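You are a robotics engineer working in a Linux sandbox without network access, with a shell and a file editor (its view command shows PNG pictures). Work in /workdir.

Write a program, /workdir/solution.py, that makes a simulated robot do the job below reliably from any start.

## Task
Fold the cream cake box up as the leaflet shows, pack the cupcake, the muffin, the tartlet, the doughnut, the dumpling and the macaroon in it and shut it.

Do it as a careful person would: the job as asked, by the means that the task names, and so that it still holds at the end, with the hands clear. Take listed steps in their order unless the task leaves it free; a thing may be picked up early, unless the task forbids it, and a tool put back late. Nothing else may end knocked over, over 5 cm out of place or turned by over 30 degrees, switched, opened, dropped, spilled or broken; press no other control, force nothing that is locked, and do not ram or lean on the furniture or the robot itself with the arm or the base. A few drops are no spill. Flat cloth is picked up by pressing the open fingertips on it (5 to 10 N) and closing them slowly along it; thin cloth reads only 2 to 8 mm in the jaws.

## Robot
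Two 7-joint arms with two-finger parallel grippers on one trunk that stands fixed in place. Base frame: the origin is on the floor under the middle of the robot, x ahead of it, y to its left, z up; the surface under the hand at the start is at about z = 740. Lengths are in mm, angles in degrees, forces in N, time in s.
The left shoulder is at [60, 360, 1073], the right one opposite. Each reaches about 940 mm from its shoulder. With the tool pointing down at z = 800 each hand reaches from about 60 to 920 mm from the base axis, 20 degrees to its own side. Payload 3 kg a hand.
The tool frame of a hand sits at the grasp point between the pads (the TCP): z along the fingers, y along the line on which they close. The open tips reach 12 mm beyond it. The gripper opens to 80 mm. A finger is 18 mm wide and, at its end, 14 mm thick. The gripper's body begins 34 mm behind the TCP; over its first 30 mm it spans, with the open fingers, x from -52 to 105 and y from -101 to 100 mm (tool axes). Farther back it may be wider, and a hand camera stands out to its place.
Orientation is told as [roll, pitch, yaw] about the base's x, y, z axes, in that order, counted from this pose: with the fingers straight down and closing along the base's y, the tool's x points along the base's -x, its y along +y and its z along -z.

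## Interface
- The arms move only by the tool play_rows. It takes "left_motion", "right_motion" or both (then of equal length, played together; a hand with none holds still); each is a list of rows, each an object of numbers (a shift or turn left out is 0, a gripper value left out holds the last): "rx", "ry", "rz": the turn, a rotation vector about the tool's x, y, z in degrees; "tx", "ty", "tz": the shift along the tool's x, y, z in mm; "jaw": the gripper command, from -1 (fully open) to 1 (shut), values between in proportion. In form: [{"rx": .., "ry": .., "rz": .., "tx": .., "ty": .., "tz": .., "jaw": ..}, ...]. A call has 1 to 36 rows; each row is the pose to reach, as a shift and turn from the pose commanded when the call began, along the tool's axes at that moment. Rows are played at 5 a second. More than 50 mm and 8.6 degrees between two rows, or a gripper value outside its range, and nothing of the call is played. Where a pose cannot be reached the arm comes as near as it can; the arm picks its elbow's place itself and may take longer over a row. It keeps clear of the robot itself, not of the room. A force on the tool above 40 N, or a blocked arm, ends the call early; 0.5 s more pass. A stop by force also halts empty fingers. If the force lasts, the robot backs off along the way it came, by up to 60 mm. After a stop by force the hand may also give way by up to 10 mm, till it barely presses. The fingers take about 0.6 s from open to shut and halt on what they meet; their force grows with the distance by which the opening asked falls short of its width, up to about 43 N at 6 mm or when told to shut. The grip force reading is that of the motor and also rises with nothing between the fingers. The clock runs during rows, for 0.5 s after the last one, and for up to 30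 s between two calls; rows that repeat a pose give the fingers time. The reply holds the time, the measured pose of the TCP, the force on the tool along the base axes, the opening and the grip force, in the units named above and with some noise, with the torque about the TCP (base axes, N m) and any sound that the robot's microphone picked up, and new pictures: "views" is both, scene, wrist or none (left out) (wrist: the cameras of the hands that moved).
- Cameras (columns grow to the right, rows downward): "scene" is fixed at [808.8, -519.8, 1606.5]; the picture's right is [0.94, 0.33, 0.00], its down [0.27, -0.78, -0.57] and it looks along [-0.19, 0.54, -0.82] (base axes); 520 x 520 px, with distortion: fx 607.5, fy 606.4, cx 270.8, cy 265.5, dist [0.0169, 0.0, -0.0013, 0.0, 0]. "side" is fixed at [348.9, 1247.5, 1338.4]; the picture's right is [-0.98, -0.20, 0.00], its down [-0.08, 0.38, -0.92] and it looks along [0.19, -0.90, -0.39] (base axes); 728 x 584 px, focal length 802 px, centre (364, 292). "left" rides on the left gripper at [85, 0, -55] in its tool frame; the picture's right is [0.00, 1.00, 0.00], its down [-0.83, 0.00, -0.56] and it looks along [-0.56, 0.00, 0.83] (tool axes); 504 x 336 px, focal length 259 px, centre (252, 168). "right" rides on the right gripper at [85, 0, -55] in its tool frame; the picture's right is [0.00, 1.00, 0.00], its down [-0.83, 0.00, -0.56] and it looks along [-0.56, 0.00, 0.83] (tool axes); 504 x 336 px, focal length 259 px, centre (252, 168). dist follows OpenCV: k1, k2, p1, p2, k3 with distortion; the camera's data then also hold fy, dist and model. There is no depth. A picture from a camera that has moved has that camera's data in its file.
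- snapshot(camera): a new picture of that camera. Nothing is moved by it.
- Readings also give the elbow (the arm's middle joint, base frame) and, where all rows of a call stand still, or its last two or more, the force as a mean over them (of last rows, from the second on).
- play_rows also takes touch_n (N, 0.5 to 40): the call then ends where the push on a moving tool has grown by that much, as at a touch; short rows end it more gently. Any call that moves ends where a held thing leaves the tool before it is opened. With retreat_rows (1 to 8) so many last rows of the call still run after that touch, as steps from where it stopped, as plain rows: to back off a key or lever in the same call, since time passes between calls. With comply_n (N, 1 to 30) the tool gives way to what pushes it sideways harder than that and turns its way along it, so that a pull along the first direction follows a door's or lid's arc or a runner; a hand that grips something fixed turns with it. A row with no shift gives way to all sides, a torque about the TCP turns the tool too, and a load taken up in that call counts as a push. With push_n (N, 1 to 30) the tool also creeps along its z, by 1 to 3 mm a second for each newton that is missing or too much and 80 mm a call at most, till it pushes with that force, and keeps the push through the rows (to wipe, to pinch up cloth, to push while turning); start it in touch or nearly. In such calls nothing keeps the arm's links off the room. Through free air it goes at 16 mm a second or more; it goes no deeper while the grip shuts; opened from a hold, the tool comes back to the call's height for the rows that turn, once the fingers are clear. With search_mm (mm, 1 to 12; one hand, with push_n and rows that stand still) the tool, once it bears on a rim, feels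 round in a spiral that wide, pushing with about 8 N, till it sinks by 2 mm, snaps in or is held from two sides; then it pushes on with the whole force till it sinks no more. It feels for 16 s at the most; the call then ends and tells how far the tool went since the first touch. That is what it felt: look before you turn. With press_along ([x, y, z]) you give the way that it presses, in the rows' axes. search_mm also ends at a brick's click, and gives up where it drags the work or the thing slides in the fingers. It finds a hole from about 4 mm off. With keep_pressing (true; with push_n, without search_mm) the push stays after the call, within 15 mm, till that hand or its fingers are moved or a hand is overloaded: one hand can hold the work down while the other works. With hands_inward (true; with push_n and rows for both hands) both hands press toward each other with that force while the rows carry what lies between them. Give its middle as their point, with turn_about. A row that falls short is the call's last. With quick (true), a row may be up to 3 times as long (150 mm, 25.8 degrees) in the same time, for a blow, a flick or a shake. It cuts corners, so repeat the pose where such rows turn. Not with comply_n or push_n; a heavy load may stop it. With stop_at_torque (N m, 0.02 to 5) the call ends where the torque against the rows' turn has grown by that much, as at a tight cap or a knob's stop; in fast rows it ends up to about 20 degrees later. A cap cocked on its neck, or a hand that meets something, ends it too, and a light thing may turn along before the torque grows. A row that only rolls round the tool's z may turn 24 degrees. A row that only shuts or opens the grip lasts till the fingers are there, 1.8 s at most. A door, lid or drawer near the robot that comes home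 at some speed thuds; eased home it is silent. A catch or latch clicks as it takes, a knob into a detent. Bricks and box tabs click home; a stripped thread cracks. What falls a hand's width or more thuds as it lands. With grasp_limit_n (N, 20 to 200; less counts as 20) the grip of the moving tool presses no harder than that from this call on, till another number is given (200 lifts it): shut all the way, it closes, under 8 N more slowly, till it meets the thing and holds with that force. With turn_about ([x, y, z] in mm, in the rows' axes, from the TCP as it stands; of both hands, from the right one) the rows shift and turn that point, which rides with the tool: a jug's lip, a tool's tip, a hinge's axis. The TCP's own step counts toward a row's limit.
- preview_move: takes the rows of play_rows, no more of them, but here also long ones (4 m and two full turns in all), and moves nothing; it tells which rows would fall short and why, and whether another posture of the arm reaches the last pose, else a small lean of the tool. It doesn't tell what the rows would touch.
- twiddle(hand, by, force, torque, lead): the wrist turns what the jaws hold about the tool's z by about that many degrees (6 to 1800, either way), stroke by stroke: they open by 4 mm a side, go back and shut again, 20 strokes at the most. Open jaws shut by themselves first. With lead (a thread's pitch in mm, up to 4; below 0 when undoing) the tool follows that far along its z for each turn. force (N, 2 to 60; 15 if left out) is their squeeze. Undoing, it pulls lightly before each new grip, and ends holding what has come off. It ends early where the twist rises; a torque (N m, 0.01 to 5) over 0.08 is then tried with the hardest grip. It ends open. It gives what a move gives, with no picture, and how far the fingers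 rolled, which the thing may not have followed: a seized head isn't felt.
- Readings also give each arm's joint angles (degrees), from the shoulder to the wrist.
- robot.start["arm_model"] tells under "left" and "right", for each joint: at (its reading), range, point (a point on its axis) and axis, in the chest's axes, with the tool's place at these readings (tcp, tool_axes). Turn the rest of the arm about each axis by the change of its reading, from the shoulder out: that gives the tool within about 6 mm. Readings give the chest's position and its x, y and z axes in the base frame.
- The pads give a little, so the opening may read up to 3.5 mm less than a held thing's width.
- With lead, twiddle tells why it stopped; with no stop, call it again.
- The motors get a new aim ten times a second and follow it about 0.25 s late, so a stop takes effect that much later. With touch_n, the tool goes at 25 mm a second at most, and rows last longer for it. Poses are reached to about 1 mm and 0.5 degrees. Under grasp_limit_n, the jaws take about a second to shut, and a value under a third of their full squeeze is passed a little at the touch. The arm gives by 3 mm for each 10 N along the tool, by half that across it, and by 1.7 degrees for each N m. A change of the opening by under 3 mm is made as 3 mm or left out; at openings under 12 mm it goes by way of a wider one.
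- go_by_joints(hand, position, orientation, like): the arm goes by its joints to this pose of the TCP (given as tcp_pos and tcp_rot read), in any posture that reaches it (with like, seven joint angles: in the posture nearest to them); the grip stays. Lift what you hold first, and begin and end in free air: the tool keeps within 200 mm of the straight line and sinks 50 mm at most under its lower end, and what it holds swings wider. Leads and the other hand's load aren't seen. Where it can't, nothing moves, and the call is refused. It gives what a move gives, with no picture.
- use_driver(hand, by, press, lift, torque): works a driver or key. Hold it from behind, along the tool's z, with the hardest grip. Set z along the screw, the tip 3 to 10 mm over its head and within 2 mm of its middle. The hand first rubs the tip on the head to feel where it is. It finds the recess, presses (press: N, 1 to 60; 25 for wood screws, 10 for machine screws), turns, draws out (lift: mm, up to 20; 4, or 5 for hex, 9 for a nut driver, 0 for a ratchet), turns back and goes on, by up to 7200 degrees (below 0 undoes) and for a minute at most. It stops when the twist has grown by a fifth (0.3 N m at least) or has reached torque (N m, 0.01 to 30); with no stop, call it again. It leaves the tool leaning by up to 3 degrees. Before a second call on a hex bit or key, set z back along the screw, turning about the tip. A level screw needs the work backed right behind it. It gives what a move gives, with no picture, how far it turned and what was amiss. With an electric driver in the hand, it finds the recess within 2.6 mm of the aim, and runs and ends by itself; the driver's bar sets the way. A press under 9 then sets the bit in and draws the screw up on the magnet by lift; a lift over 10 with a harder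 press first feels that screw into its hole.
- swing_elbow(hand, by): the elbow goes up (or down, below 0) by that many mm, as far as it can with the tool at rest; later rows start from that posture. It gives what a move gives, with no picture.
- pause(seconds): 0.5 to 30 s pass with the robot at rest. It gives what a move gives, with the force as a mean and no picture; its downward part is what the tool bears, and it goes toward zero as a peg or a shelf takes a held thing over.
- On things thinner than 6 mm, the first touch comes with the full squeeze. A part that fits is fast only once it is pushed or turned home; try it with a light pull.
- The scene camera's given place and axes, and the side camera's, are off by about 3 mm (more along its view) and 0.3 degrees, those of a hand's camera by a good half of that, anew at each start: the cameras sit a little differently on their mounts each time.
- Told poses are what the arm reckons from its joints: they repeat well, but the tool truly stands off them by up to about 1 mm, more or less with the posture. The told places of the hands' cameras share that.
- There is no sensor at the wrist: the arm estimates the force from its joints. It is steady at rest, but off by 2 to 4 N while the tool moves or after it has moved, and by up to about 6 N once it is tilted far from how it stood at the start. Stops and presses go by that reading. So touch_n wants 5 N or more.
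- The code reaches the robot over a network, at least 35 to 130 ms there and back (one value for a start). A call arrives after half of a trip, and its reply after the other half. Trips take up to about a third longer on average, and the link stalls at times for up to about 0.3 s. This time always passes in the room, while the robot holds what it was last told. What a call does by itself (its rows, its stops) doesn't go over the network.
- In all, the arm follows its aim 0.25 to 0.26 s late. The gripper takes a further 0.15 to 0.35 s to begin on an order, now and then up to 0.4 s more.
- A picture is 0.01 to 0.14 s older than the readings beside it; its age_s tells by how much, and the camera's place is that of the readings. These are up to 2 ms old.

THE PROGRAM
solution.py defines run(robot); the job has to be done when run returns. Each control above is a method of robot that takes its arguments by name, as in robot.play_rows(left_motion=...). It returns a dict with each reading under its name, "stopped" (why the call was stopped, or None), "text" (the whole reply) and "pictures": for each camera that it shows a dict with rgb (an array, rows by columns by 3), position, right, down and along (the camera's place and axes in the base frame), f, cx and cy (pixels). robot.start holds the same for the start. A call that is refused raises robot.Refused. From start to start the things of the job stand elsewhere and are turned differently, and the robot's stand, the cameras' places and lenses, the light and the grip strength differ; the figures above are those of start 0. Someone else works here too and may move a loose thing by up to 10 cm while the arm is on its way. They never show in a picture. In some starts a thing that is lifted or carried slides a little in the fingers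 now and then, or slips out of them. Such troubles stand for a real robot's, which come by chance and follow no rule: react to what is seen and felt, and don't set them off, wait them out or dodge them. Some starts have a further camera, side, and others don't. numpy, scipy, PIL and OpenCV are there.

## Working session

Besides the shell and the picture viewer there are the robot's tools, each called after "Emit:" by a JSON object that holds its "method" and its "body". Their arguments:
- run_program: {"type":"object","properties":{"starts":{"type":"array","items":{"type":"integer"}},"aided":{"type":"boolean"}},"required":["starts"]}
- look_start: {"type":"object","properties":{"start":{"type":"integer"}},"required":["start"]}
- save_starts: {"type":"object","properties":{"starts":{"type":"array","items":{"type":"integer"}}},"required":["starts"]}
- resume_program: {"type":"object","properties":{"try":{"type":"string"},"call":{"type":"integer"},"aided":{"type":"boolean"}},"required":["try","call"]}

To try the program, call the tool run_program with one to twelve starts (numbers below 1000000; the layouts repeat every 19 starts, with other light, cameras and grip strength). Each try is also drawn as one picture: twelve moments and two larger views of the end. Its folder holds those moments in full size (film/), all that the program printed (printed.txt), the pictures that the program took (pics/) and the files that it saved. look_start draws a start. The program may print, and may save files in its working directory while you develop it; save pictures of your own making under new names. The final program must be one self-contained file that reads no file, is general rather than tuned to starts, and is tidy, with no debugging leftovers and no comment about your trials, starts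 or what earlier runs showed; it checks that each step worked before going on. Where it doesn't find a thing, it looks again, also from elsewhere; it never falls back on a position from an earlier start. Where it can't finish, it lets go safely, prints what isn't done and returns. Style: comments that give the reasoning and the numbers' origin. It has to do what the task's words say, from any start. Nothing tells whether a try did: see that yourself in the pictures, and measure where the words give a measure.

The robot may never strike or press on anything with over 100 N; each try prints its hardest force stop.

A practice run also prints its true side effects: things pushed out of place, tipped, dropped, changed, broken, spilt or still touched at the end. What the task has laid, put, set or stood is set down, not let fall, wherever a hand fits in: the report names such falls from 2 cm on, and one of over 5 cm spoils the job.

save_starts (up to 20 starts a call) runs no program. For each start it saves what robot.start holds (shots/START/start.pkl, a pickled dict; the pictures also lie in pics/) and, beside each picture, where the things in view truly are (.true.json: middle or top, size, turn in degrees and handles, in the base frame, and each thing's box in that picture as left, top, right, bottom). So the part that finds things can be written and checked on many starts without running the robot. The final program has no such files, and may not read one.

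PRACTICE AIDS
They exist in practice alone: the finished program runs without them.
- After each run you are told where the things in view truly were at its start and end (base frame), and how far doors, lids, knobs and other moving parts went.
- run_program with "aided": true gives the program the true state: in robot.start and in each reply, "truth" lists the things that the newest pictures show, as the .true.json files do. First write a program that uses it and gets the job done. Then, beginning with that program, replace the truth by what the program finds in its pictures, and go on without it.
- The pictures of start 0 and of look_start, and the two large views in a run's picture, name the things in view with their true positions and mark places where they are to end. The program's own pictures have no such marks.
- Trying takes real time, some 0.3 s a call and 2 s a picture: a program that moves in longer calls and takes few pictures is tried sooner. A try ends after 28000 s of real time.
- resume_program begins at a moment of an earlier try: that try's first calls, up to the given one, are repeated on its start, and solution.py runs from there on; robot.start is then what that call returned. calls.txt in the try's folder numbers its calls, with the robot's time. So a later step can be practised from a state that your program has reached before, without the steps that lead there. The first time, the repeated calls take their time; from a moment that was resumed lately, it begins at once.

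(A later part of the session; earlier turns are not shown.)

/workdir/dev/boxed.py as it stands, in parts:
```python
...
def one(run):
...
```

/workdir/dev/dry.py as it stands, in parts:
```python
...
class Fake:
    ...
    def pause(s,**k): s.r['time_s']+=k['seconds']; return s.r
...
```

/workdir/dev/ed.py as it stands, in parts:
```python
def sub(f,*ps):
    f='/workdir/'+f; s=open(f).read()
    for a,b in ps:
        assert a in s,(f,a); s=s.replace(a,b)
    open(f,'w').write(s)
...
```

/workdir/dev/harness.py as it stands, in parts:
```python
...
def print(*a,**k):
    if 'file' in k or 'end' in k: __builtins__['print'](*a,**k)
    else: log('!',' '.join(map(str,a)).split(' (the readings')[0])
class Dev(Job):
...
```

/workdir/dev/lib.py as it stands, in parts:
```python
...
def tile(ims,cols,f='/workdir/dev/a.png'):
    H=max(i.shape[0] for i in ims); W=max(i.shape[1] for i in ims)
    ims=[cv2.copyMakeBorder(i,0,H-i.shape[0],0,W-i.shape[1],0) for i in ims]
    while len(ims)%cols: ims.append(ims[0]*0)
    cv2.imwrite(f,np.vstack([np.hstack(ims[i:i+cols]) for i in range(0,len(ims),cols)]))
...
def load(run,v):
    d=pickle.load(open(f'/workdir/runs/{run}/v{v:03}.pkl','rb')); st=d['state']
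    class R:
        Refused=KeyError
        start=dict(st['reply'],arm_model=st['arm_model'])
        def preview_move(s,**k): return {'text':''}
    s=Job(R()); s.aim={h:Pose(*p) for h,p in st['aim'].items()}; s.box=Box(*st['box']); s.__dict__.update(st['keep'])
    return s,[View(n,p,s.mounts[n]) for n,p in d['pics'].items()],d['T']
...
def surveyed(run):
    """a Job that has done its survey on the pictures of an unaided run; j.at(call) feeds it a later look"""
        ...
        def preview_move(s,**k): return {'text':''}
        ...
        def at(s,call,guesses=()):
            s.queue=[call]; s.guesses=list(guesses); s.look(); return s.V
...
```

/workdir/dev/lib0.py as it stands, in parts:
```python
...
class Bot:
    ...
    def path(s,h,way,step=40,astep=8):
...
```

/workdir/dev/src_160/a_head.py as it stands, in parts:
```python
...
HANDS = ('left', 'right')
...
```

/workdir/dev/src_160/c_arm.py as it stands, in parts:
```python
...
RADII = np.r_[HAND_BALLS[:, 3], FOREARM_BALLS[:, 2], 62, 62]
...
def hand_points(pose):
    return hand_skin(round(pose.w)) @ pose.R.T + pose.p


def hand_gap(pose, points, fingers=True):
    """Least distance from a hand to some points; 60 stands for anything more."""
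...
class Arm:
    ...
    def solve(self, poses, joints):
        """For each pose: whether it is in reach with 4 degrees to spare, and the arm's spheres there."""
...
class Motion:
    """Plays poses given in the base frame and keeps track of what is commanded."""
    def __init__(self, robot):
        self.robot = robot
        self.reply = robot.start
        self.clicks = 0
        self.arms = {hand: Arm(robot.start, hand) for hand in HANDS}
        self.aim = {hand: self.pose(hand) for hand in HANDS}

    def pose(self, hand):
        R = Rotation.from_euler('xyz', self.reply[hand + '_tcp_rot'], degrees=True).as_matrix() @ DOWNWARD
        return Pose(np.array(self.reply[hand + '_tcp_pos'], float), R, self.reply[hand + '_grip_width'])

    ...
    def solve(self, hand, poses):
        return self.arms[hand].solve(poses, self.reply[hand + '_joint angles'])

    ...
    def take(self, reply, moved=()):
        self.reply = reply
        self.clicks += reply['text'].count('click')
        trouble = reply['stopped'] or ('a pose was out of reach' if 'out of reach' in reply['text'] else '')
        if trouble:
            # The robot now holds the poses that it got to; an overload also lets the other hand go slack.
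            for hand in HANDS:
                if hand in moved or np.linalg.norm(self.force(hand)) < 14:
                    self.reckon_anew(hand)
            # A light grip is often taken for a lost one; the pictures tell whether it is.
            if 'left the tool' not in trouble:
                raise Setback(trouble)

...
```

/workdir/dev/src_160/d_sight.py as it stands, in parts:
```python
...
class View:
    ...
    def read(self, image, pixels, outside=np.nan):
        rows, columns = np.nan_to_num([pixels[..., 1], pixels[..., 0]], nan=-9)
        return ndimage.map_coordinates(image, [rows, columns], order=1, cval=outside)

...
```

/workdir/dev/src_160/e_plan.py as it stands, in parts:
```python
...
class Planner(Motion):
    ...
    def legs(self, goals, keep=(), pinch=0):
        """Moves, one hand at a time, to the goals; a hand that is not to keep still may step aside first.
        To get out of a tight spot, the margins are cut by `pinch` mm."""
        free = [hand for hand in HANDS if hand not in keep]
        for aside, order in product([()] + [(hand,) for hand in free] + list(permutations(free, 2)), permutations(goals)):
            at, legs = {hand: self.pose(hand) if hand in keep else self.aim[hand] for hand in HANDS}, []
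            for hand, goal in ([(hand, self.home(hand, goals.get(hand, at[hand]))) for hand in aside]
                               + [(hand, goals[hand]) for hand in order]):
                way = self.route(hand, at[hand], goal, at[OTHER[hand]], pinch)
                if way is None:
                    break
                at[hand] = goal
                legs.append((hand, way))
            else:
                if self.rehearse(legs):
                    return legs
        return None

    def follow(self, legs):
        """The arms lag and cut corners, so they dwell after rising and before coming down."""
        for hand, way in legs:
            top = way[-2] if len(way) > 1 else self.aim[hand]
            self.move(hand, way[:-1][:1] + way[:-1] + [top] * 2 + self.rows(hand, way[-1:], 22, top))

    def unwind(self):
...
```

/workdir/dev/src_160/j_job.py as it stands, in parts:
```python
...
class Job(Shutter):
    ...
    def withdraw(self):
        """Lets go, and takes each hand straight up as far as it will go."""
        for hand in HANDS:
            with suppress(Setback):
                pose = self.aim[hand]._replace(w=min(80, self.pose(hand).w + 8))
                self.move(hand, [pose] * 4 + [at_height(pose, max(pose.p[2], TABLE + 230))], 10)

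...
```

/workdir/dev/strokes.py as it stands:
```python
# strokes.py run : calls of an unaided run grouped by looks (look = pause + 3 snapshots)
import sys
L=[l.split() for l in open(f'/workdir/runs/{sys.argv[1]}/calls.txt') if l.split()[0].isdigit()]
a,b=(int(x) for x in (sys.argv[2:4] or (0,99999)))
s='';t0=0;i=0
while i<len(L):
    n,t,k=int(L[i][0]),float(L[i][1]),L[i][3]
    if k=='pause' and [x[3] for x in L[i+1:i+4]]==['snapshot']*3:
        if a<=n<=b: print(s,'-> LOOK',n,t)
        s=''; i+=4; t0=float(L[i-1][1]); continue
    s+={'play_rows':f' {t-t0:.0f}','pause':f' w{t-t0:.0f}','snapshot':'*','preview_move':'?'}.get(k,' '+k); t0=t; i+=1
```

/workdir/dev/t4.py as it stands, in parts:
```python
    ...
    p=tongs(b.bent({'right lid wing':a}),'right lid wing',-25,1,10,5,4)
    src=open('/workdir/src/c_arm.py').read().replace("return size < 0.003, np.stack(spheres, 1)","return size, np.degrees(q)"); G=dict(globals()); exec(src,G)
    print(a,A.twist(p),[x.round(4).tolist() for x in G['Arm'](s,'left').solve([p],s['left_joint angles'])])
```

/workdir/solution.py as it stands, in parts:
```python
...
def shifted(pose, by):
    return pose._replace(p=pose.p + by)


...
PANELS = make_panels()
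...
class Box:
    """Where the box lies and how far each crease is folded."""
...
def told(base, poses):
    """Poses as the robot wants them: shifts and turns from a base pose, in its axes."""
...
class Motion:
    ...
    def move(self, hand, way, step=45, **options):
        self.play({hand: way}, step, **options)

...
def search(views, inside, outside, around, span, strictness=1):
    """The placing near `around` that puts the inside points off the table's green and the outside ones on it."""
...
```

View /workdir/runs/160_start5063/film.png

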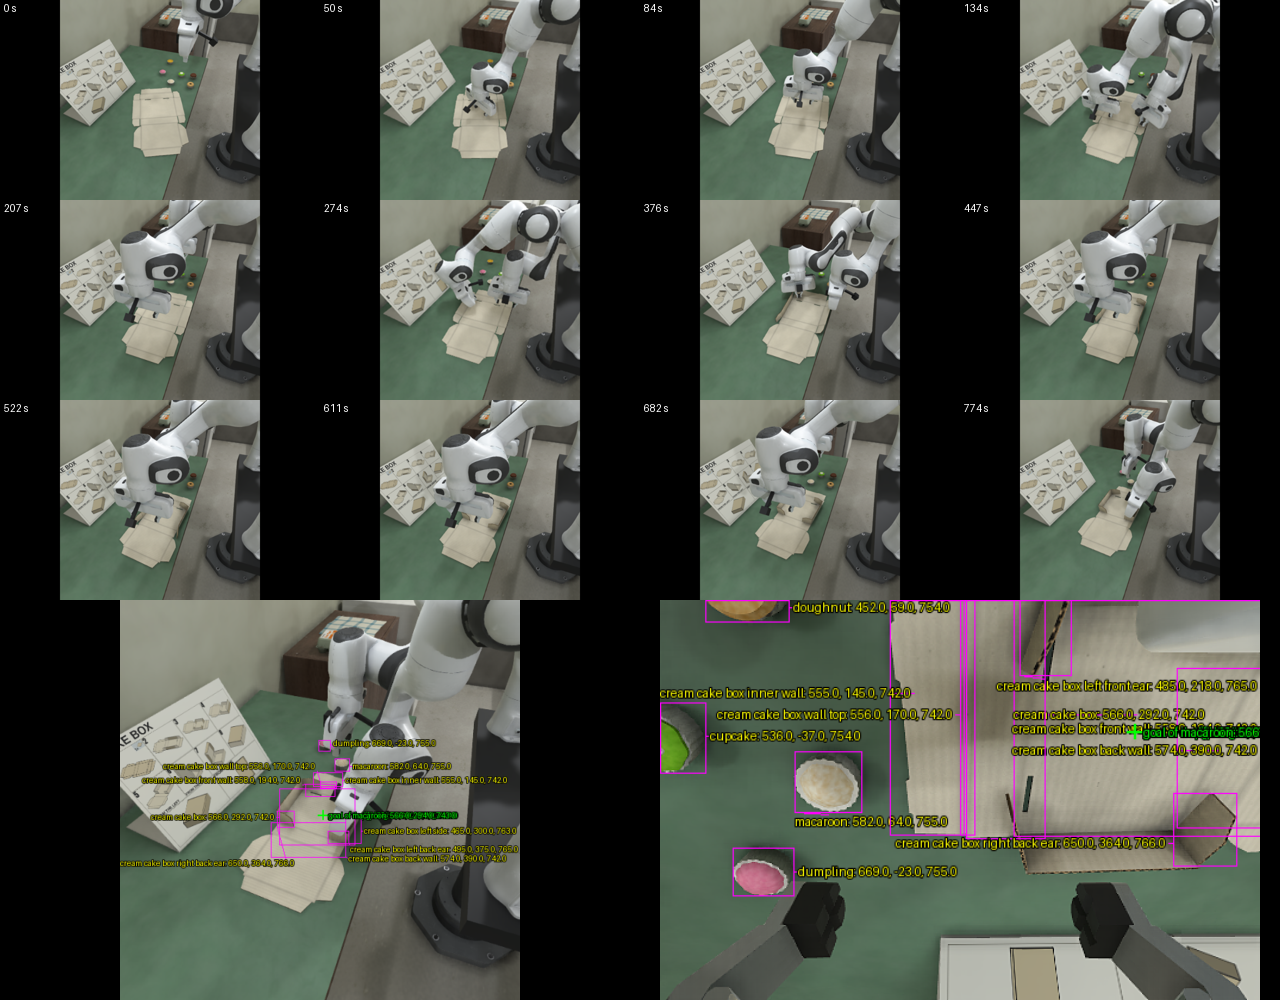

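```bash
cd /workdir && cat dev/harness.py | head -80; cat src/[a-y]_*.py > solution.py && cat >> solution.py <<'E'

def run(robot):
    import pickle
    print(robot.start['text'])
    pickle.dump({k:v for k,v in robot.start.items() if k!='pictures'},open('reply.pkl','wb'))
    for c in ('scene','side','left','right'):
        with suppress(Exception): robot.snapshot(camera=c)
    print(robot.pause(seconds=1)['text'])
E
python3 dev/strokes.py 160_start5060 0 420
```

```text
# ---- dev harness
import pickle, time
np.set_printoptions(suppress=True, linewidth=200, precision=1)
KEEP=('mounts','table','leaflet','loose','boxed','things','guesses','clicks','vacant','lockings')
FOOD=('cupcake','muffin','tartlet','doughnut','dumpling','macaroon')
SHORT=lambda k:''.join(w[0] for w in k.split()).upper() if ' ' in k else k
def log(*a):
    with open('log.txt','a') as f: print(*a,file=f)
def print(*a,**k):
    if 'file' in k or 'end' in k: __builtins__['print'](*a,**k)
    else: log('!',' '.join(map(str,a)).split(' (the readings')[0])
class Dev(Job):
    def __init__(s,robot):
        if 'arm_model' not in robot.start: robot.start['arm_model']=STATE['arm_model']
        super().__init__(robot); s.marks=[]; s.t0=time.time(); s.T={}; s.nl=0; s.shown=[]
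        if STATE:
            s.aim={h:Pose(*p) for h,p in STATE['aim'].items()}; s.box=Box(*STATE['box']); s.__dict__.update(STATE['keep'])
            h=STATE['holder']; s.holder=h and Option(h[0],[Pose(*h[1])],0,h[2])
    def state(s,name=''):
        h=s.holder
        return pickle.loads(pickle.dumps(dict(name=name,t=s.reply['time_s'],aim={k:tuple(v) for k,v in s.aim.items()},box=s.box and (*s.box.origin[:2],s.box.yaw,s.box.angles),keep={k:getattr(s,k) for k in KEEP},holder=h and (h.hand,tuple(h.poses[0]),h.how),arm_model=s.robot.start['arm_model'],reply={k:v for k,v in s.reply.items() if k not in('pictures','truth')})))
    def mark(s,name):
        s.marks.append(s.state(name)); pickle.dump(s.marks,open('marks.pkl','wb'))
    def views(s,*names):
        out=[]; s.T={}
        for n in names:
            r=s.robot.snapshot(camera=n); t=r.get('truth') or []; t=t if isinstance(t,list) else t['things']
            s.T.update({x['name'].replace('cream cake box ',''):x for x in t}); out.append(View(n,r['pictures'][n],s.mounts[n]))
        s.nl+=1; pickle.dump(dict(pics={v.name:v.picture for v in out},T=s.T,state=s.state()),open(f'v{s.nl:03}.pkl','wb'))
        return out
    def errors(s):
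        T=s.T; o=''
        if 'cream cake box' in T:
            b=T['cream cake box']; e=np.r_[-s.box.local(np.r_[b['centre'][:2],740])[:2],s.box.yaw-b['yaw']]
            if abs(e).max()>2.8 or b['tilt']: o+=f" POSE ERR {e} tilt {b['tilt']}"
        bad={SHORT(k):(round(s.box.angles[k]),t['now']) for k,t in T.items() if 'now' in t and abs(t['now']-s.box.angles[k])>(4 if 'ear' not in k and k not in FRONT[1:] else 9)}
        P=s.loose+s.boxed; pe=[(f,round(min([np.linalg.norm(p-T[f]['centre'][:2]) for p in P]+[999]))) for f in FOOD if f in T]
        pe=[x for x in pe if x[1]>15]
        return o+(f' ANG ERR {bad}' if bad else '')+(f' FOOD ERR {pe}' if pe else '')
    def confirm(s,*h):
        b=s.box; v=super().confirm(*h); log(' confirm v%d'%s.nl,b.local(s.box.origin)[:2],round(s.box.yaw-b.yaw,1),s.errors()); return v
    def survey(s):
        super().survey(); print('survey',s.box.origin[:2],round(s.box.yaw,1),len(s.loose),s.errors()); s.mark('survey')
    def attempt(s,stroke,*a):
        b=s.box; tag=stroke.__name__+' '+' '.join(SHORT(x) for x in a if isinstance(x,str)); log('==',len(s.marks),tag)
        super().attempt(stroke,*a)
        ch=' '.join(f'{SHORT(k)}={v:.0f}' for k,v in s.box.angles.items() if abs(v-b.angles[k])>2.5); mv=np.r_[b.local(s.box.origin)[:2],s.box.yaw-b.yaw]
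        line=f"{len(s.marks)} {tag} t{s.reply['time_s']:.0f} v{s.nl}: {ch}"+(f' moved {mv.round()}' if abs(mv).max()>3 else '')+(f' food {len(s.loose)}+{len(s.boxed)}' if len(s.loose)!=6 else '')+s.errors()
        log(line,'real',round(time.time()-s.t0)); s.mark(tag)
    def play(s,rows,step=45,**k):
        try: super().play(rows,step,**k)
        finally:
            for h in rows:
                p=s.pose(h); F=s.force(h)
                if s.box and (np.linalg.norm(F)>4.5 or p.p[2]<790): log(' ',h[0],s.reply['time_s'],s.box.local(p.p),'e',(p.p-rows[h][-1].p)@s.box.axes,'F',F@s.box.axes,'w',p.w,s.reply[h+'_grip_force'],'| oF',s.force(OTHER[h])@s.box.axes)
    def take(s,reply,moved=()):
        ex=[l for l in reply['text'].split('\n') if l and not l.startswith(('time_s','left_','right_','chest','stops so','left joints','right joints'))]
        if ex: log('  TXT',str(ex)[:400])
        super().take(reply,moved)
    def rehearse(s,legs):
        rb=s.robot; txt=[]
        class W:
            Refused=rb.Refused
            def preview_move(_,**k):
                try: r=rb.preview_move(**k)
                except rb.Refused as e: txt.append(str(e)); raise
                txt.append(str(len(next(iter(k.values()))))+' rows '+r['text'].replace('\n',' ').replace('the arm would meet','').replace('would fall short','')); return r
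        s.robot=W()
        try: ok=super().rehearse(legs)
        finally: s.robot=rb
        d=lambda h,p:(h[0],s.box.local(p.p).round().astype(int).tolist(),round(s.arms[h].yaw(p)-s.box.yaw),round(np.degrees(np.arcsin(p.R[2,0]))))
        if not ok: log('  (rehearsal failed)',[d(h,w[-1]) for h,w in legs[-2:]],txt[0][:260])
        return ok
    def set_up(s,*a):
        t=time.process_time(); c=super().set_up(*a)
        d=lambda o:(o.hand,round(s.arms[o.hand].yaw(o.poses[0])-s.box.yaw),round(np.degrees(np.arcsin(o.poses[0].R[2,0]))))
        log('  PAIR',d(c),s.box.local(c.poses[0].p).round(),'hold',d(s.holder),s.holder.how,round(time.process_time()-t,1),'s cpu')
        return c
    def grip_lightly(s,h,p):
? 4 3 -> LOOK 4 11.8
? 4 5 -> LOOK 11 22.1
? 6? 4** 8 4? 4 6 -> LOOK 26 67.5
? 2? 4** 8 6? 2 4 -> LOOK 41 97.3
?? 5 3? 3 1** 3 2 1 2 3 w4 2 1 2?? 4 2? 7 1 -> LOOK 70 149.4
?? 7 3? 3 1** 3 2 1 1 1 2 2 4 w4 2 1 2?? 4 5 -> LOOK 99 206.5
?? 6 4? 3 1** 3 2 2 4 w4 2 1 2? 5 6 -> LOOK 123 260.1
?????????? 6 4? 3 1** 8 5 2 w6 2 1? 5 4 -> LOOK 153 313.0
?????????????????? 6 4? 3 1** 8 5 2 w6 2 2? 6 5 -> LOOK 191 372.7
?? 3 3? 3 1** 2 6 w5 1 2? 4 3 -> LOOK 212 411.1
?? 4 3? 3 1** 2 6 w5 2 2? 4 4 -> LOOK 233 451.9
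?? 3 3? 3 1** 2 6 w5 1 2? 3 3 -> LOOK 254 490.4
?? 3 4? 3 2** 2 6 w5 1 2? 4 3 -> LOOK 275 530.4
?? 4 4? 2 1? 4 4 -> LOOK 289 554.3
?? 3 4? 3 1** 3 2 2 1 3 w4 2 1 2? 4 4 -> LOOK 314 598.9
??????????????????????????????????????????????????? 6? 4** 6? 4 6 -> LOOK 378 640.7
?? 3 4? 3 1** 3 2 2 1 3 w4 2 1 2? 4 4 -> LOOK 403 684.7
```

Emit:
{"method": "resume_program", "body": {"try": "160_start5063", "call": 408}}

```text
start 5063: the program ran to its end; ended at 767 s after 5 calls; force stops 1, the hardest at 40 N; side effects: none; picture: runs/161_start5063/film.png
truly, at the start (base frame, mm): cream cake box middle [585.0, 302.0, 741.0], turned 24.0 degrees; cupcake middle [536.0, -37.0, 754.0], turned 132.0 degrees; cream cake box inside top [584.0, 303.0, 743.0], turned 24.0 degrees; muffin middle [455.0, -47.0, 755.0], turned 56.0 degrees; tartlet middle [660.0, -173.0, 752.0], turned 0.0 degrees; doughnut middle [452.0, 59.0, 754.0], turned -134.0 degrees; dumpling middle [669.0, -23.0, 755.0], turned -82.0 degrees; macaroon middle [582.0, 64.0, 755.0], turned 101.0 degrees; cream cake box left side middle [475.0, 252.0, 741.0], turned to 0.0 degrees (shut 90.0, open 0.0); cream cake box left back ear middle [435.0, 341.0, 741.0], turned to 0.0 degrees (shut 90.0, open 0.0); cream cake box left front ear middle [517.0, 160.0, 741.0], turned to -0.0 degrees (shut 90.0, open 0.0); cream cake box back wall middle [544.0, 391.0, 741.0], turned to -0.0 degrees (shut 90.0, open 0.0); cream cake box left lid wing middle [404.0, 432.0, 741.0], turned to 0.0 degrees (shut 90.0, open 0.0); cream cake box front wall middle [626.0, 212.0, 741.0], turned to -0.0 degrees (shut 90.0, open 0.0); cream cake box wall top middle [636.0, 189.0, 741.0], turned to -0.0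 degrees (shut 90.0, open 0.0); cream cake box inner wall middle [646.0, 167.0, 741.0], turned to 0.0 degrees (shut 90.0, open 0.0)
truly, at the end (base frame, mm): cream cake box middle [566.0, 292.0, 742.0], turned -4.0 degrees; cream cake box inside top [566.0, 294.0, 743.0], turned -4.0 degrees; muffin middle [455.0, -47.0, 755.0], turned 56.0 degrees; tartlet middle [660.0, -173.0, 752.0], turned 0.0 degrees; doughnut middle [452.0, 59.0, 754.0], turned -134.0 degrees; dumpling middle [669.0, -23.0, 755.0], turned -82.0 degrees; macaroon middle [582.0, 64.0, 755.0], turned 101.0 degrees; cream cake box left side middle [465.0, 300.0, 763.0], turned to 84.2 degrees (shut 90.0, open 0.0); cream cake box left back ear middle [495.0, 375.0, 765.0], turned to 80.8 degrees (shut 90.0, open 0.0); cream cake box inner wall middle [555.0, 145.0, 742.0], turned to -0.0 degrees (shut 90.0, open 0.0); cream cake box wall top middle [556.0, 170.0, 742.0], turned to 0.3 degrees (shut 90.0, open 0.0); cream cake box front wall middle [558.0, 194.0, 742.0], turned to 0.0 degrees (shut 90.0, open 0.0); cream cake box left front ear middle [485.0, 218.0, 765.0], turned to 73.8 degrees (shut 90.0, open 0.0); cream cake box right front ear middle [636.0, 205.0, 767.0], turned to 72.5 degrees (shut 90.0, open 0.0); cream cake box back wall middle [574.0, 390.0, 742.0], turned to -0.0 degrees (shut 90.0, open 0.0); cream cake box right back ear middle [650.0, 364.0, 766.0], turned to 79.9 degrees (shut 90.0, open 0.0)
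truly, parts that move: cream cake box left side turns from 90 (shut) to 0 (open) degrees: 0 at the start, -0.1 to 153 on the way, 84.2 at the end; cream cake box left back ear turns from 90 (shut) to 0 (open) degrees: 0 at the start, -46.2 to 140.7 on the way, 80.8 at the end; cream cake box left front ear turns from 90 (shut) to 0 (open) degrees: -0 at the start, -45.7 to 129.1 on the way, 73.8 at the end; cream cake box back wall turns from 90 (shut) to 0 (open) degrees: -0 at the start, -0.1 to -0 on the way, -0 at the end; cream cake box left lid wing turns from 90 (shut) to 0 (open) degrees: 0 at the start, 0 to 0.1 on the way, 0.1 at the end; cream cake box front wall turns from 90 (shut) to 0 (open) degrees: -0 at the start, -0 to -0 on the way, 0 at the end; cream cake box wall top turns from 90 (shut) to 0 (open) degrees: -0 at the start, -0 to 0.3 on the way, 0.3 at the end; cream cake box inner wall turns from 90 (shut) to 0 (open) degrees: 0 at the start, 0 to 0 on the way, -0 at the end
time_s: 765.0
left_tcp_pos: [493.8, 325.3, 786.5]
left_tcp_rot: [0.2, -17.4, -4.6]
left_wrist_force: [-0.8, -1.5, -0.4]
left_torque: [0.24, 0.26, 0.27]
left_grip_width: 0.0
left_grip_force: 21.1
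left_joint angles: [-12.9, 24.2, 26.7, 152.1, 47.5, -17.0, -42.6]
left_elbow: [259.9, 367.9, 1331.1]
right_tcp_pos: [554.6, 156.4, 815.1]
right_tcp_rot: [3.0, 0.1, -4.1]
right_wrist_force: [-1.0, 0.4, 0.6]
right_torque: [0.06, 0.08, -0.19]
right_grip_width: 75.6
right_grip_force: 0.0
right_joint angles: [26.6, 50.2, 23.7, 86.6, -22.4, 45.7, 61.9]
right_elbow: [304.9, -200.0, 1217.1]
left joints allow a turn about the tool's z of: [280.0, 0.0]
chest position: [-0.3, -0.3, 1073.3]
chest axes: [[1.0, 0.0, 0.0002], [0.0, 1.0, 0.0003], [-0.0002, -0.0003, 1.0]]
stops so far: 2, the hardest at 40 N
stopped in row 3 (left hand): the arm was blocked (arm near the other arm); the commanded pose is now the measured one
time_s: 766.8
left_tcp_pos: [493.8, 326.3, 784.9]
left_tcp_rot: [0.1, -17.3, -4.5]
left_wrist_force: [-1.5, -1.3, -0.9]
left_mean force: [-1.51, -1.27, -0.89]
left_torque: [0.42, 0.06, 0.27]
left_grip_width: 0.0
left_grip_force: 21.2
left_joint angles: [-13.0, 24.4, 26.7, 152.0, 47.5, -17.0, -42.7]
left_elbow: [261.1, 368.2, 1330.1]
right_tcp_pos: [554.7, 156.2, 813.9]
right_tcp_rot: [2.9, 0.2, -4.1]
right_wrist_force: [-0.7, -1.6, 0.6]
right_mean force: [-0.66, -1.53, 0.62]
right_torque: [0.17, 0.18, -0.2]
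right_grip_width: 75.6
right_grip_force: 0.0
right_joint angles: [26.6, 50.3, 23.7, 86.6, -22.4, 45.8, 61.9]
right_elbow: [306.2, -200.0, 1217.0]
chest position: [-0.0, -0.0, 1073.3]
chest axes: [[1.0, 0.0, 0.0], [0.0, 1.0, 0.0], [0.0, 0.0, 1.0]]
stops so far: 2, the hardest at 40 N
```

```bash
cd /workdir && ls runs/161_start5063/pics | grep png | tr '\n' ' '; cat > dev/t63.py <<'E'
exec(open('/workdir/dev/lib.py').read())
r=pickle.load(open('/workdir/runs/161_start5063/reply.pkl','rb'))
st=pickle.load(open(f'/workdir/shots/{5063%19}/start.pkl','rb'))
print(st['arm_model']['left']['range'],st['arm_model']['left']['point'][0])
r.setdefault('arm_model',st['arm_model'])
class R: start=r
m=Motion(R())
S={h:m.solve(h,[m.pose(h)])[1][0] for h in HANDS}
d=np.linalg.norm(S['left'][:,None]-S['right'],axis=2)-RADII[:,None]-RADII
for k in np.argsort(d.ravel())[:6]: i,j=np.unravel_index(k,d.shape); print(i,j,d[i,j].round(),S['left'][i],S['right'][j])
print(hand_gap(m.pose('left'),hand_points(m.pose('right'))))
F=sorted(glob.glob('/workdir/runs/161_start5063/pics/*.png'))[-4:]
tile([cv2.imread(f) for f in F],2)
E
python3 dev/t63.py
```

```text
456_scene.png 457_side.png 458_left.png 459_right.png [[-164.0, 164.0], [-99.0, 99.0], [-164.0, 164.0], [6.0, 174.0], [-164.0, 164.0], [-33.0, 179.0], [-209.0, 119.0]] [60.0, 360.0, 0.0]
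0 3 20.0 [466.6 255.  855. ] [559.6 224.3 890.8]
0 4 28.0 [466.6 255.  855. ] [464.7 159.5 878.2]
0 2 39.0 [466.6 255.  855. ] [556.2 177.5 888.3]
1 3 39.0 [470.3 301.9 855.1] [559.6 224.3 890.8]
0 6 40.0 [466.6 255.  855. ] [557.8 200.7 827.4]
13 4 48.0 [413.6 210.7 980.9] [464.7 159.5 878.2]
39.70445663641984
```

View /workdir/dev/a.png

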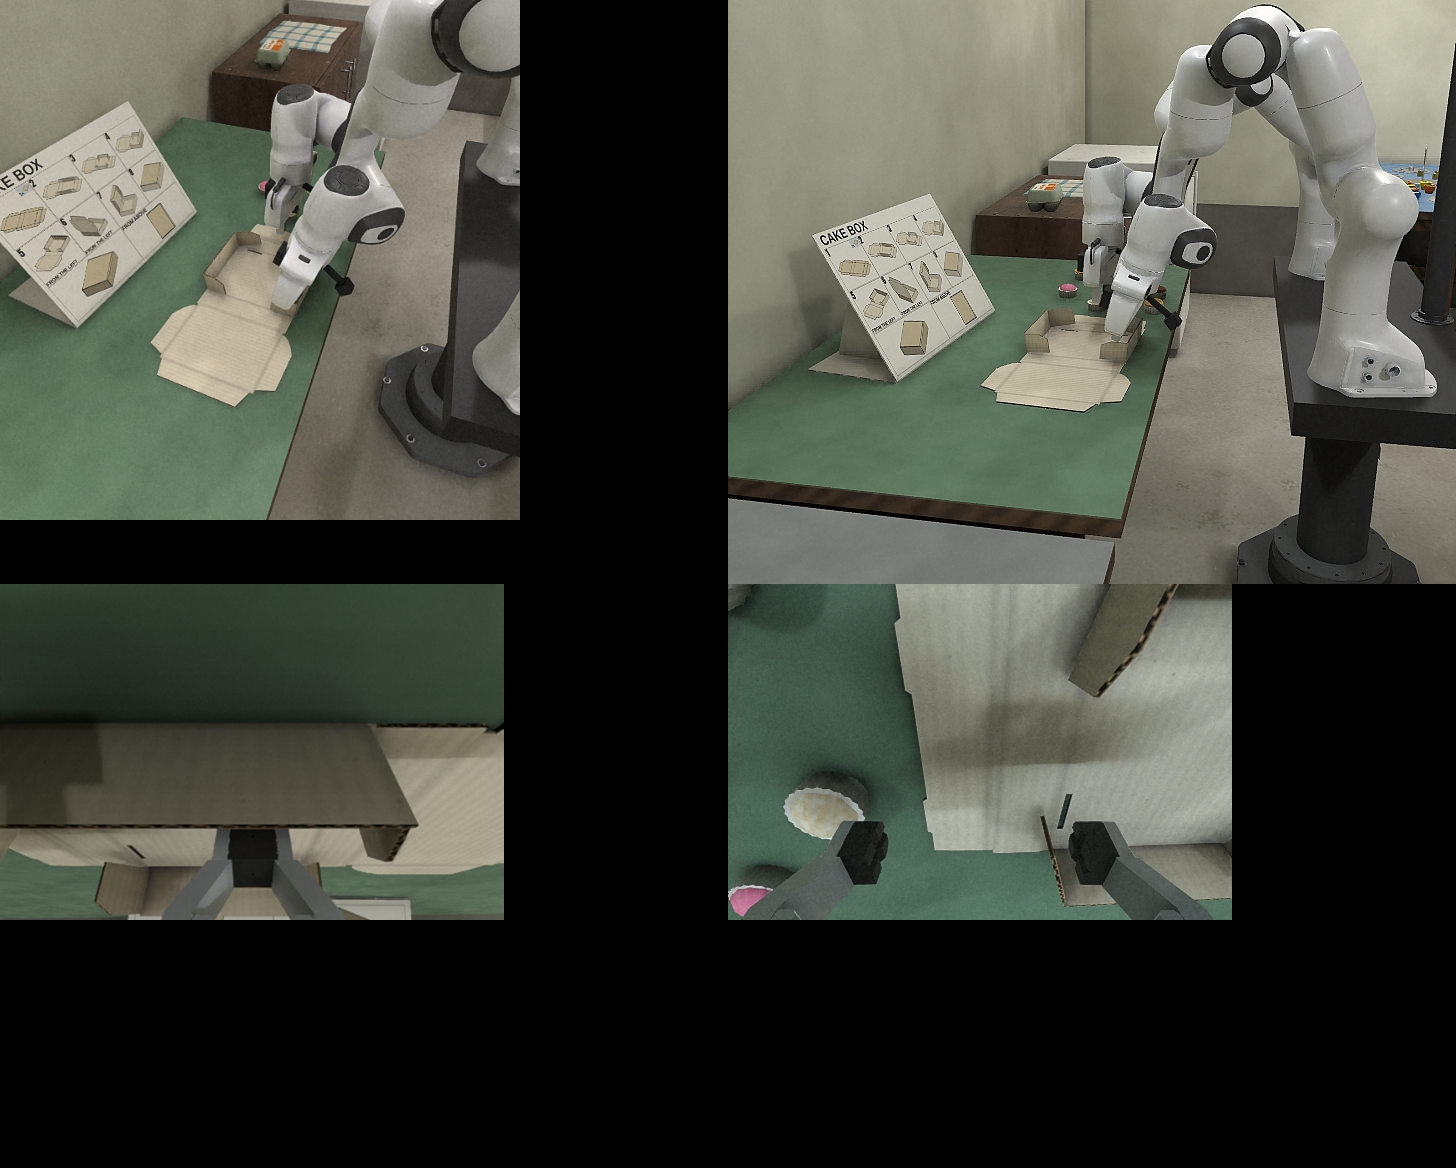

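```bash
cd /workdir && python3 - <<'E'
import pickle
print(pickle.load(open('/workdir/runs/161_start5063/reply.pkl','rb')).keys())
st=pickle.load(open(f'/workdir/shots/{5063%19}/start.pkl','rb'))
open('/tmp/arm.txt','w').write('ARM='+repr(st['arm_model'])+'\n')
E
cat src/[a-y]_*.py /tmp/arm.txt > solution.py && cat >> solution.py <<'E'

def run(robot):
    robot.start.setdefault('arm_model',ARM)
    m=Motion(robot)
    def go(h,d,step):
        rows=told(m.aim[h],m.rows(h,[shifted(m.aim[h],np.array(d,float))],step))
        t=robot.preview_move(**{h+'_motion':rows})['text'].replace('\n',' ')[:160]
        try: m.move(h,[shifted(m.aim[h],np.array(d,float))],step); s='ok'
        except Setback as e: s=str(e)[:80]
        print(h,d,step,'|',t,'|',s,m.reply[h+'_tcp_pos'],m.reply[h+'_joint angles'],m.reply[h+'_wrist_force'])
    go('left',(0,0,90),45)
    go('left',(0,0,0),45)
    go('left',(0,0,10),2)
    go('left',(0,10,0),2)
    go('right',(0,-30,0),15)
    go('left',(0,0,90),45)
E
```

```text
dict_keys(['stopped', 'text', 'time_s', 'left_tcp_pos', 'left_tcp_rot', 'left_wrist_force', 'left_torque', 'left_grip_width', 'left_grip_force', 'left_joint angles', 'left_elbow', 'right_tcp_pos', 'right_tcp_rot', 'right_wrist_force', 'right_torque', 'right_grip_width', 'right_grip_force', 'right_joint angles', 'right_elbow', "left joints allow a turn about the tool's z of", 'chest position', 'chest axes', 'stops so far', 'stopped in row 3 (left hand)', 'arm_model'])
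```

Emit:
{"method": "resume_program", "body": {"try": "160_start5063", "call": 408}}

```text
start 5063: the program ran to its end; ended at 773 s after 12 calls; force stops 0; side effects: none; picture: runs/162_start5063/film.png
truly, at the start (base frame, mm): cream cake box middle [585.0, 302.0, 741.0], turned 24.0 degrees; cupcake middle [536.0, -37.0, 754.0], turned 132.0 degrees; cream cake box inside top [584.0, 303.0, 743.0], turned 24.0 degrees; muffin middle [455.0, -47.0, 755.0], turned 56.0 degrees; tartlet middle [660.0, -173.0, 752.0], turned 0.0 degrees; doughnut middle [452.0, 59.0, 754.0], turned -134.0 degrees; dumpling middle [669.0, -23.0, 755.0], turned -82.0 degrees; macaroon middle [582.0, 64.0, 755.0], turned 101.0 degrees; cream cake box left side middle [475.0, 252.0, 741.0], turned to 0.0 degrees (shut 90.0, open 0.0); cream cake box left back ear middle [435.0, 341.0, 741.0], turned to 0.0 degrees (shut 90.0, open 0.0); cream cake box left front ear middle [517.0, 160.0, 741.0], turned to -0.0 degrees (shut 90.0, open 0.0); cream cake box back wall middle [544.0, 391.0, 741.0], turned to -0.0 degrees (shut 90.0, open 0.0); cream cake box left lid wing middle [404.0, 432.0, 741.0], turned to 0.0 degrees (shut 90.0, open 0.0); cream cake box front wall middle [626.0, 212.0, 741.0], turned to -0.0 degrees (shut 90.0, open 0.0); cream cake box wall top middle [636.0, 189.0, 741.0], turned to -0.0 degrees (shut 90.0, open 0.0); cream cake box inner wall middle [646.0, 167.0, 741.0], turned to 0.0 degrees (shut 90.0, open 0.0)
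truly, at the end (base frame, mm): cream cake box middle [566.0, 292.0, 742.0], turned -4.0 degrees; cream cake box inside top [566.0, 294.0, 743.0], turned -4.0 degrees; muffin middle [455.0, -47.0, 755.0], turned 56.0 degrees; tartlet middle [660.0, -173.0, 752.0], turned 0.0 degrees; doughnut middle [452.0, 59.0, 754.0], turned -134.0 degrees; dumpling middle [669.0, -23.0, 755.0], turned -82.0 degrees; macaroon middle [582.0, 64.0, 755.0], turned 101.0 degrees; cream cake box inner wall middle [555.0, 145.0, 742.0], turned to -0.0 degrees (shut 90.0, open 0.0); cream cake box wall top middle [556.0, 170.0, 742.0], turned to 0.3 degrees (shut 90.0, open 0.0); cream cake box front wall middle [558.0, 194.0, 742.0], turned to 0.0 degrees (shut 90.0, open 0.0); cream cake box right front ear middle [636.0, 205.0, 767.0], turned to 72.5 degrees (shut 90.0, open 0.0); cream cake box left front ear middle [485.0, 218.0, 765.0], turned to 73.8 degrees (shut 90.0, open 0.0); cream cake box left back ear middle [495.0, 375.0, 765.0], turned to 80.8 degrees (shut 90.0, open 0.0); cream cake box left side middle [465.0, 300.0, 763.0], turned to 84.2 degrees (shut 90.0, open 0.0); cream cake box back wall middle [574.0, 390.0, 742.0], turned to -0.0 degrees (shut 90.0, open 0.0); cream cake box right back ear middle [650.0, 364.0, 766.0], turned to 79.9 degrees (shut 90.0, open 0.0)
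truly, parts that move: cream cake box left side turns from 90 (shut) to 0 (open) degrees: 0 at the start, 0 to 84.2 on the way, 84.2 at the end; cream cake box left back ear turns from 90 (shut) to 0 (open) degrees: 0 at the start, 0 to 80.8 on the way, 80.8 at the end; cream cake box left front ear turns from 90 (shut) to 0 (open) degrees: -0 at the start, -0 to 73.8 on the way, 73.8 at the end; cream cake box back wall turns from 90 (shut) to 0 (open) degrees: -0 at the start, -0 to -0 on the way, -0 at the end; cream cake box left lid wing turns from 90 (shut) to 0 (open) degrees: 0 at the start, 0 to 0 on the way, 0 at the end; cream cake box front wall turns from 90 (shut) to 0 (open) degrees: -0 at the start, -0 to -0 on the way, 0 at the end; cream cake box wall top turns from 90 (shut) to 0 (open) degrees: -0 at the start, -0 to 0.3 on the way, 0.3 at the end; cream cake box inner wall turns from 90 (shut) to 0 (open) degrees: 0 at the start, 0 to 0 on the way, -0 at the end
left (0, 0, 90) 45 | every row is in reach | stopped in row 1 (left hand): the arm was blocked (arm near the other arm); the  [494.1, 325.5, 786.0] [-12.9, 24.3, 26.6, 152.0, 47.5, -16.9, -42.6] [0.2, -1.6, 0.3]
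left (0, 0, 0) 45 | every row is in reach | ok [494.1, 326.0, 785.1] [-12.9, 24.4, 26.6, 152.0, 47.5, -16.9, -42.6] [-0.1, -1.5, -0.1]
left (0, 0, 10) 2 | every row is in reach | ok [493.7, 326.1, 794.7] [-11.0, 21.9, 25.1, 152.5, 48.9, -14.9, -43.0] [0.7, -1.4, -2.0]
left (0, 10, 0) 2 | every row is in reach | ok [494.3, 336.0, 795.4] [-13.2, 21.7, 25.6, 152.8, 47.5, -14.7, -43.3] [-0.2, -3.0, -0.4]
right (0, -30, 0) 15 | every row is in reach | ok [554.5, 126.4, 814.0] [23.7, 46.9, 23.7, 93.1, -22.2, 42.7, 60.6] [-1.1, -0.5, -1.6]
left (0, 0, 90) 45 | every row is in reach | ok [493.6, 336.1, 885.1] [35.7, -0.5, -32.6, 160.5, 0.2, 2.7, -1.7] [0.7, -1.7, -1.6]
```

```bash
cd /workdir && python3 - <<'E'
import sys; sys.path.insert(0,'dev')
from ed import sub
sub('src/c_arm.py',("""        self.clicks = 0
""","""        self.clicks = 0
        self.blocked = None                 # a hand whose arm has been blocked and hasn't got away yet
"""),("""        if trouble:
            # The robot now""","""        if trouble:
            if blocked := re.search(r'(\\w+) hand\\): the arm was blocked', trouble):
                self.blocked = blocked[1]
            # The robot now"""))
sub('src/e_plan.py',("""        for aside, order in product([()] + [(hand,) for hand in free] + list(permutations(free, 2)), permutations(goals)):
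""","""        orders = permutations(sorted(goals, key=lambda hand: hand == self.blocked))
        for aside, order in product([()] + [(hand,) for hand in free] + list(permutations(free, 2)), orders):
"""),("""        To get out of a tight spot, the margins are cut by `pinch` mm.\"\"\"""","""        To get out of a tight spot, the margins are cut by `pinch` mm, and a blocked arm waits for the other one.\"\"\""""),
("""        \"\"\"The arms lag and cut corners, so they dwell after rising and before coming down.\"\"\"
        for hand, way in legs:
            top = way[-2] if len(way) > 1 else self.aim[hand]
            self.move(hand, way[:-1][:1] + way[:-1] + [top] * 2 + self.rows(hand, way[-1:], 22, top))
""","""        \"\"\"The arms lag and cut corners, so they dwell after rising and before coming down. If they have
        come so close that one was blocked, they part slowly.\"\"\"
        for hand, way in legs:
            top = way[-2] if len(way) > 1 else self.aim[hand]
            self.move(hand, way[:-1][:1] + way[:-1] + [top] * 2 + self.rows(hand, way[-1:], 22, top), 4 if self.blocked else 45)
        self.blocked = None
"""))
sub('src/j_job.py',("TABLE + 230))], 10)","TABLE + 230))], 4)"))
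E
cat dev/extra.py 2>/dev/null | head; sed -n 80,200p dev/harness.py
cat > dev/at.py <<'E'
# at.py run x,y,yaw {angles} steps : dev build that goes on from any call of an unaided run, with no look first
import base64,os
exec(open('/workdir/dev/lib.py').read())
src=''.join(open(f).read() for f in sorted(glob.glob('/workdir/src/[a-y]_*.py')))
LONG={(''.join(w[0] for w in k.split()).upper() if ' ' in k else k):k for k in PANELS}
EARS=dict(LS=83,RS=83,LFE=73,RFE=73,LBE=80,RBE=80); LOCK=dict(EARS,LS=89,RS=89,LFE=90,RFE=90,FW=90,WT=85,IW=95)
r,p,ang,steps=sys.argv[1:5]
j=surveyed(r); keep={k:getattr(j,k) for k in ('mounts','table','leaflet','loose','boxed','things')}
S=dict(t=0,aim={},box=(*eval(p),{**Box(0,0,0).angles,**{LONG[k]:v for k,v in eval(ang).items()}}),keep=keep,holder=None,arm_model=j.robot.start['arm_model'])
open('/workdir/solution.py','w').write(src+'\nimport pickle,base64\nSTATE=pickle.loads(base64.b64decode(%r))\n'%base64.b64encode(pickle.dumps(S))+open('/workdir/dev/harness.py').read()+'''
def run(robot):
    d=Dev(robot); d.aim={h:d.pose(h) for h in HANDS}
    with suppress(Setback): d.take(robot.start)
    for step in %r:
        try: eval(step,dict(globals(),d=d))
        except (Unfinished,Setback) as e: print('UNFINISHED',e)
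'''%steps.split(';'))
E
python3 dev/at.py 160_start5063 566,292,-4 EARS "d.keep_looking(d.look);d.until(d.locked,'front',d.fold_front,tries=18)"
```

```text
    def grip_lightly(s,h,p):
        super().grip_lightly(h,p); T=s.T; f=min([f for f in FOOD if f in T],key=lambda f:np.linalg.norm(p.p[:2]-T[f]['centre'][:2]),default=None)
        log('  GRIP',f,h,f and ((p.p-T[f]['centre'])@p.R)[:2],round(np.degrees(np.arcsin(p.R[2,0]))),s.aim[h].w,s.pose(h).w,s.reply[h+'_grip_force'])
    def reckon_anew(s,h):
        a=s.aim[h]; super().reckon_anew(h)
        if a is not s.aim[h]: log('  RECKON',h,s.aim[h].p-a.p,round(57*abs(s.aim[h].R-a.R).max(),1))
    def see(s,*cams,tag=''):
        T={}
        for n in cams:
            t=s.robot.snapshot(camera=n).get('truth') or []; T.update({SHORT(x['name'].replace('cream cake box ','')):round(x['now']) for x in t if 'now' in x})
        old=s.__dict__.setdefault('seen',{}); h=cams[0]; p=s.pose(h)
        print(tag,s.box.local(p.p).round()[1 if abs(s.box.local(p.p)[0])<25 else 0:],'F',(s.force(h)@s.box.axes).round(),'w',p.w,' '.join(f'{k}={v}' for k,v in T.items() if old.get(k,0)!=v)); old.update(T)
```

Emit:
{"method": "resume_program", "body": {"try": "160_start5063", "call": 408}}

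```text
start 5063: the program ran to its end; ended at 1153 s after 229 calls; force stops 1, the hardest at 40 N; side effects: none; picture: runs/163_start5063/film.png
truly, at the start (base frame, mm): cream cake box middle [585.0, 302.0, 741.0], turned 24.0 degrees; cupcake middle [536.0, -37.0, 754.0], turned 132.0 degrees; cream cake box inside top [584.0, 303.0, 743.0], turned 24.0 degrees; muffin middle [455.0, -47.0, 755.0], turned 56.0 degrees; tartlet middle [660.0, -173.0, 752.0], turned 0.0 degrees; doughnut middle [452.0, 59.0, 754.0], turned -134.0 degrees; dumpling middle [669.0, -23.0, 755.0], turned -82.0 degrees; macaroon middle [582.0, 64.0, 755.0], turned 101.0 degrees; cream cake box left side middle [475.0, 252.0, 741.0], turned to 0.0 degrees (shut 90.0, open 0.0); cream cake box left back ear middle [435.0, 341.0, 741.0], turned to 0.0 degrees (shut 90.0, open 0.0); cream cake box left front ear middle [517.0, 160.0, 741.0], turned to -0.0 degrees (shut 90.0, open 0.0); cream cake box back wall middle [544.0, 391.0, 741.0], turned to -0.0 degrees (shut 90.0, open 0.0); cream cake box left lid wing middle [404.0, 432.0, 741.0], turned to 0.0 degrees (shut 90.0, open 0.0); cream cake box front wall middle [626.0, 212.0, 741.0], turned to -0.0 degrees (shut 90.0, open 0.0); cream cake box wall top middle [636.0, 189.0, 741.0], turned to -0.0 degrees (shut 90.0, open 0.0); cream cake box inner wall middle [646.0, 167.0, 741.0], turned to 0.0 degrees (shut 90.0, open 0.0)
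truly, at the end (base frame, mm): cream cake box middle [533.0, 323.0, 742.0], turned -8.0 degrees; cupcake middle [536.0, -37.0, 754.0], turned 132.0 degrees; cream cake box inside top [534.0, 325.0, 743.0], turned -8.0 degrees; muffin middle [455.0, -47.0, 755.0], turned 56.0 degrees; tartlet middle [660.0, -173.0, 752.0], turned 0.0 degrees; doughnut middle [452.0, 59.0, 754.0], turned -134.0 degrees; dumpling middle [669.0, -23.0, 755.0], turned -82.0 degrees; macaroon middle [582.0, 64.0, 755.0], turned 101.0 degrees; cream cake box wall top middle [524.0, 250.0, 785.0], turned to 84.7 degrees (shut 90.0, open 0.0); cream cake box lid middle [559.0, 513.0, 741.0], turned to 0.1 degrees (shut 90.0, open 0.0); cream cake box lid flap middle [571.0, 601.0, 741.0], turned to 0.0 degrees (shut 90.0, open 0.0); cream cake box front wall middle [523.0, 247.0, 763.0], turned to 89.3 degrees (shut 90.0, open 0.0); cream cake box inner wall middle [524.0, 254.0, 764.0], turned to 94.3 degrees (shut 90.0, open 0.0); cream cake box left lid wing middle [449.0, 530.0, 742.0], turned to 0.4 degrees (shut 90.0, open 0.0); cream cake box right front ear middle [595.0, 241.0, 763.0], turned to 89.5 degrees (shut 90.0, open 0.0); cream cake box left back ear middle [469.0, 410.0, 763.0], turned to 79.1 degrees (shut 90.0, open 0.0)
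truly, parts that move: cream cake box left side turns from 90 (shut) to 0 (open) degrees: 0 at the start, 0 to 90.4 on the way, 90.4 at the end; cream cake box left back ear turns from 90 (shut) to 0 (open) degrees: 0 at the start, 0 to 80.8 on the way, 79.1 at the end; cream cake box left front ear turns from 90 (shut) to 0 (open) degrees: -0 at the start, -0 to 94.2 on the way, 89.6 at the end; cream cake box back wall turns from 90 (shut) to 0 (open) degrees: -0 at the start, -0.1 to 1.1 on the way, -0.1 at the end; cream cake box left lid wing turns from 90 (shut) to 0 (open) degrees: 0 at the start, 0 to 0.4 on the way, 0.4 at the end; cream cake box front wall turns from 90 (shut) to 0 (open) degrees: -0 at the start, -0 to 90.1 on the way, 89.3 at the end; cream cake box wall top turns from 90 (shut) to 0 (open) degrees: -0 at the start, -0 to 98.5 on the way, 84.7 at the end; cream cake box inner wall turns from 90 (shut) to 0 (open) degrees: 0 at the start, -1.4 to 101.3 on the way, 94.3 at the end
```

```bash
cd /workdir; grep -E "^(==|!|[0-9]|  PAIR|  TXT)" runs/163_start5063/log.txt | cut -c1-220
```

```text
  TXT ['stopped in row 3 (left hand): the arm was blocked (arm near the other arm); the commanded pose is now the measured one']
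== 0 fold_front 
  TXT ['right hand out of reach, approached as far as the arm can: row 11 (row 11: the arm would meet the other arm; short by 4.0 mm and 2.0 degrees)']
! Setback: a pose was out of reach
0 fold_front  t829 v2:  real 54
== 1 fold_front 
! Setback: the hands found no room at the front wall
1 fold_front  t923 v4:  moved [ 0. -2. 10.] real 194
== 2 fold_front 
  PAIR ('right', 180, 0) [ -20. -135.   74.] hold ('left', 0, -17) (-80, 30) 3.4 s cpu
2 fold_front  t975 v6: FW=4 WT=-6 real 254
== 3 fold_front 
  PAIR ('right', 0, 0) [  20. -135.   74.] hold ('left', -90, -17) (0, 60) 1.9 s cpu
3 fold_front  t1016 v8: FW=16 WT=3 IW=3 real 301
== 4 fold_front 
  TXT ['stopped in row 16 (left hand): the force on the tool passed its limit at 40 N (the readings are from after the stop); the commanded pose is now the measured one']
! Setback: stopped in row 16 (left hand): the force on the tool passed its limit at 40 N
4 fold_front  t1047 v10:  real 329
== 5 fold_front 
! Setback: the hands found no room at the front wall
5 fold_front  t1091 v12:  moved [-30.  38. -13.] real 380
== 6 fold_front 
  PAIR ('right', 180, 0) [  -0. -198.   74.] hold ('left', -90, -17) (0, 105) 2.4 s cpu
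  TXT ['heard: click, click']
6 fold_front  t1153 v14: FW=90 WT=85 IW=95 LS=89 LFE=90 RS=89 RFE=90 real 451
```

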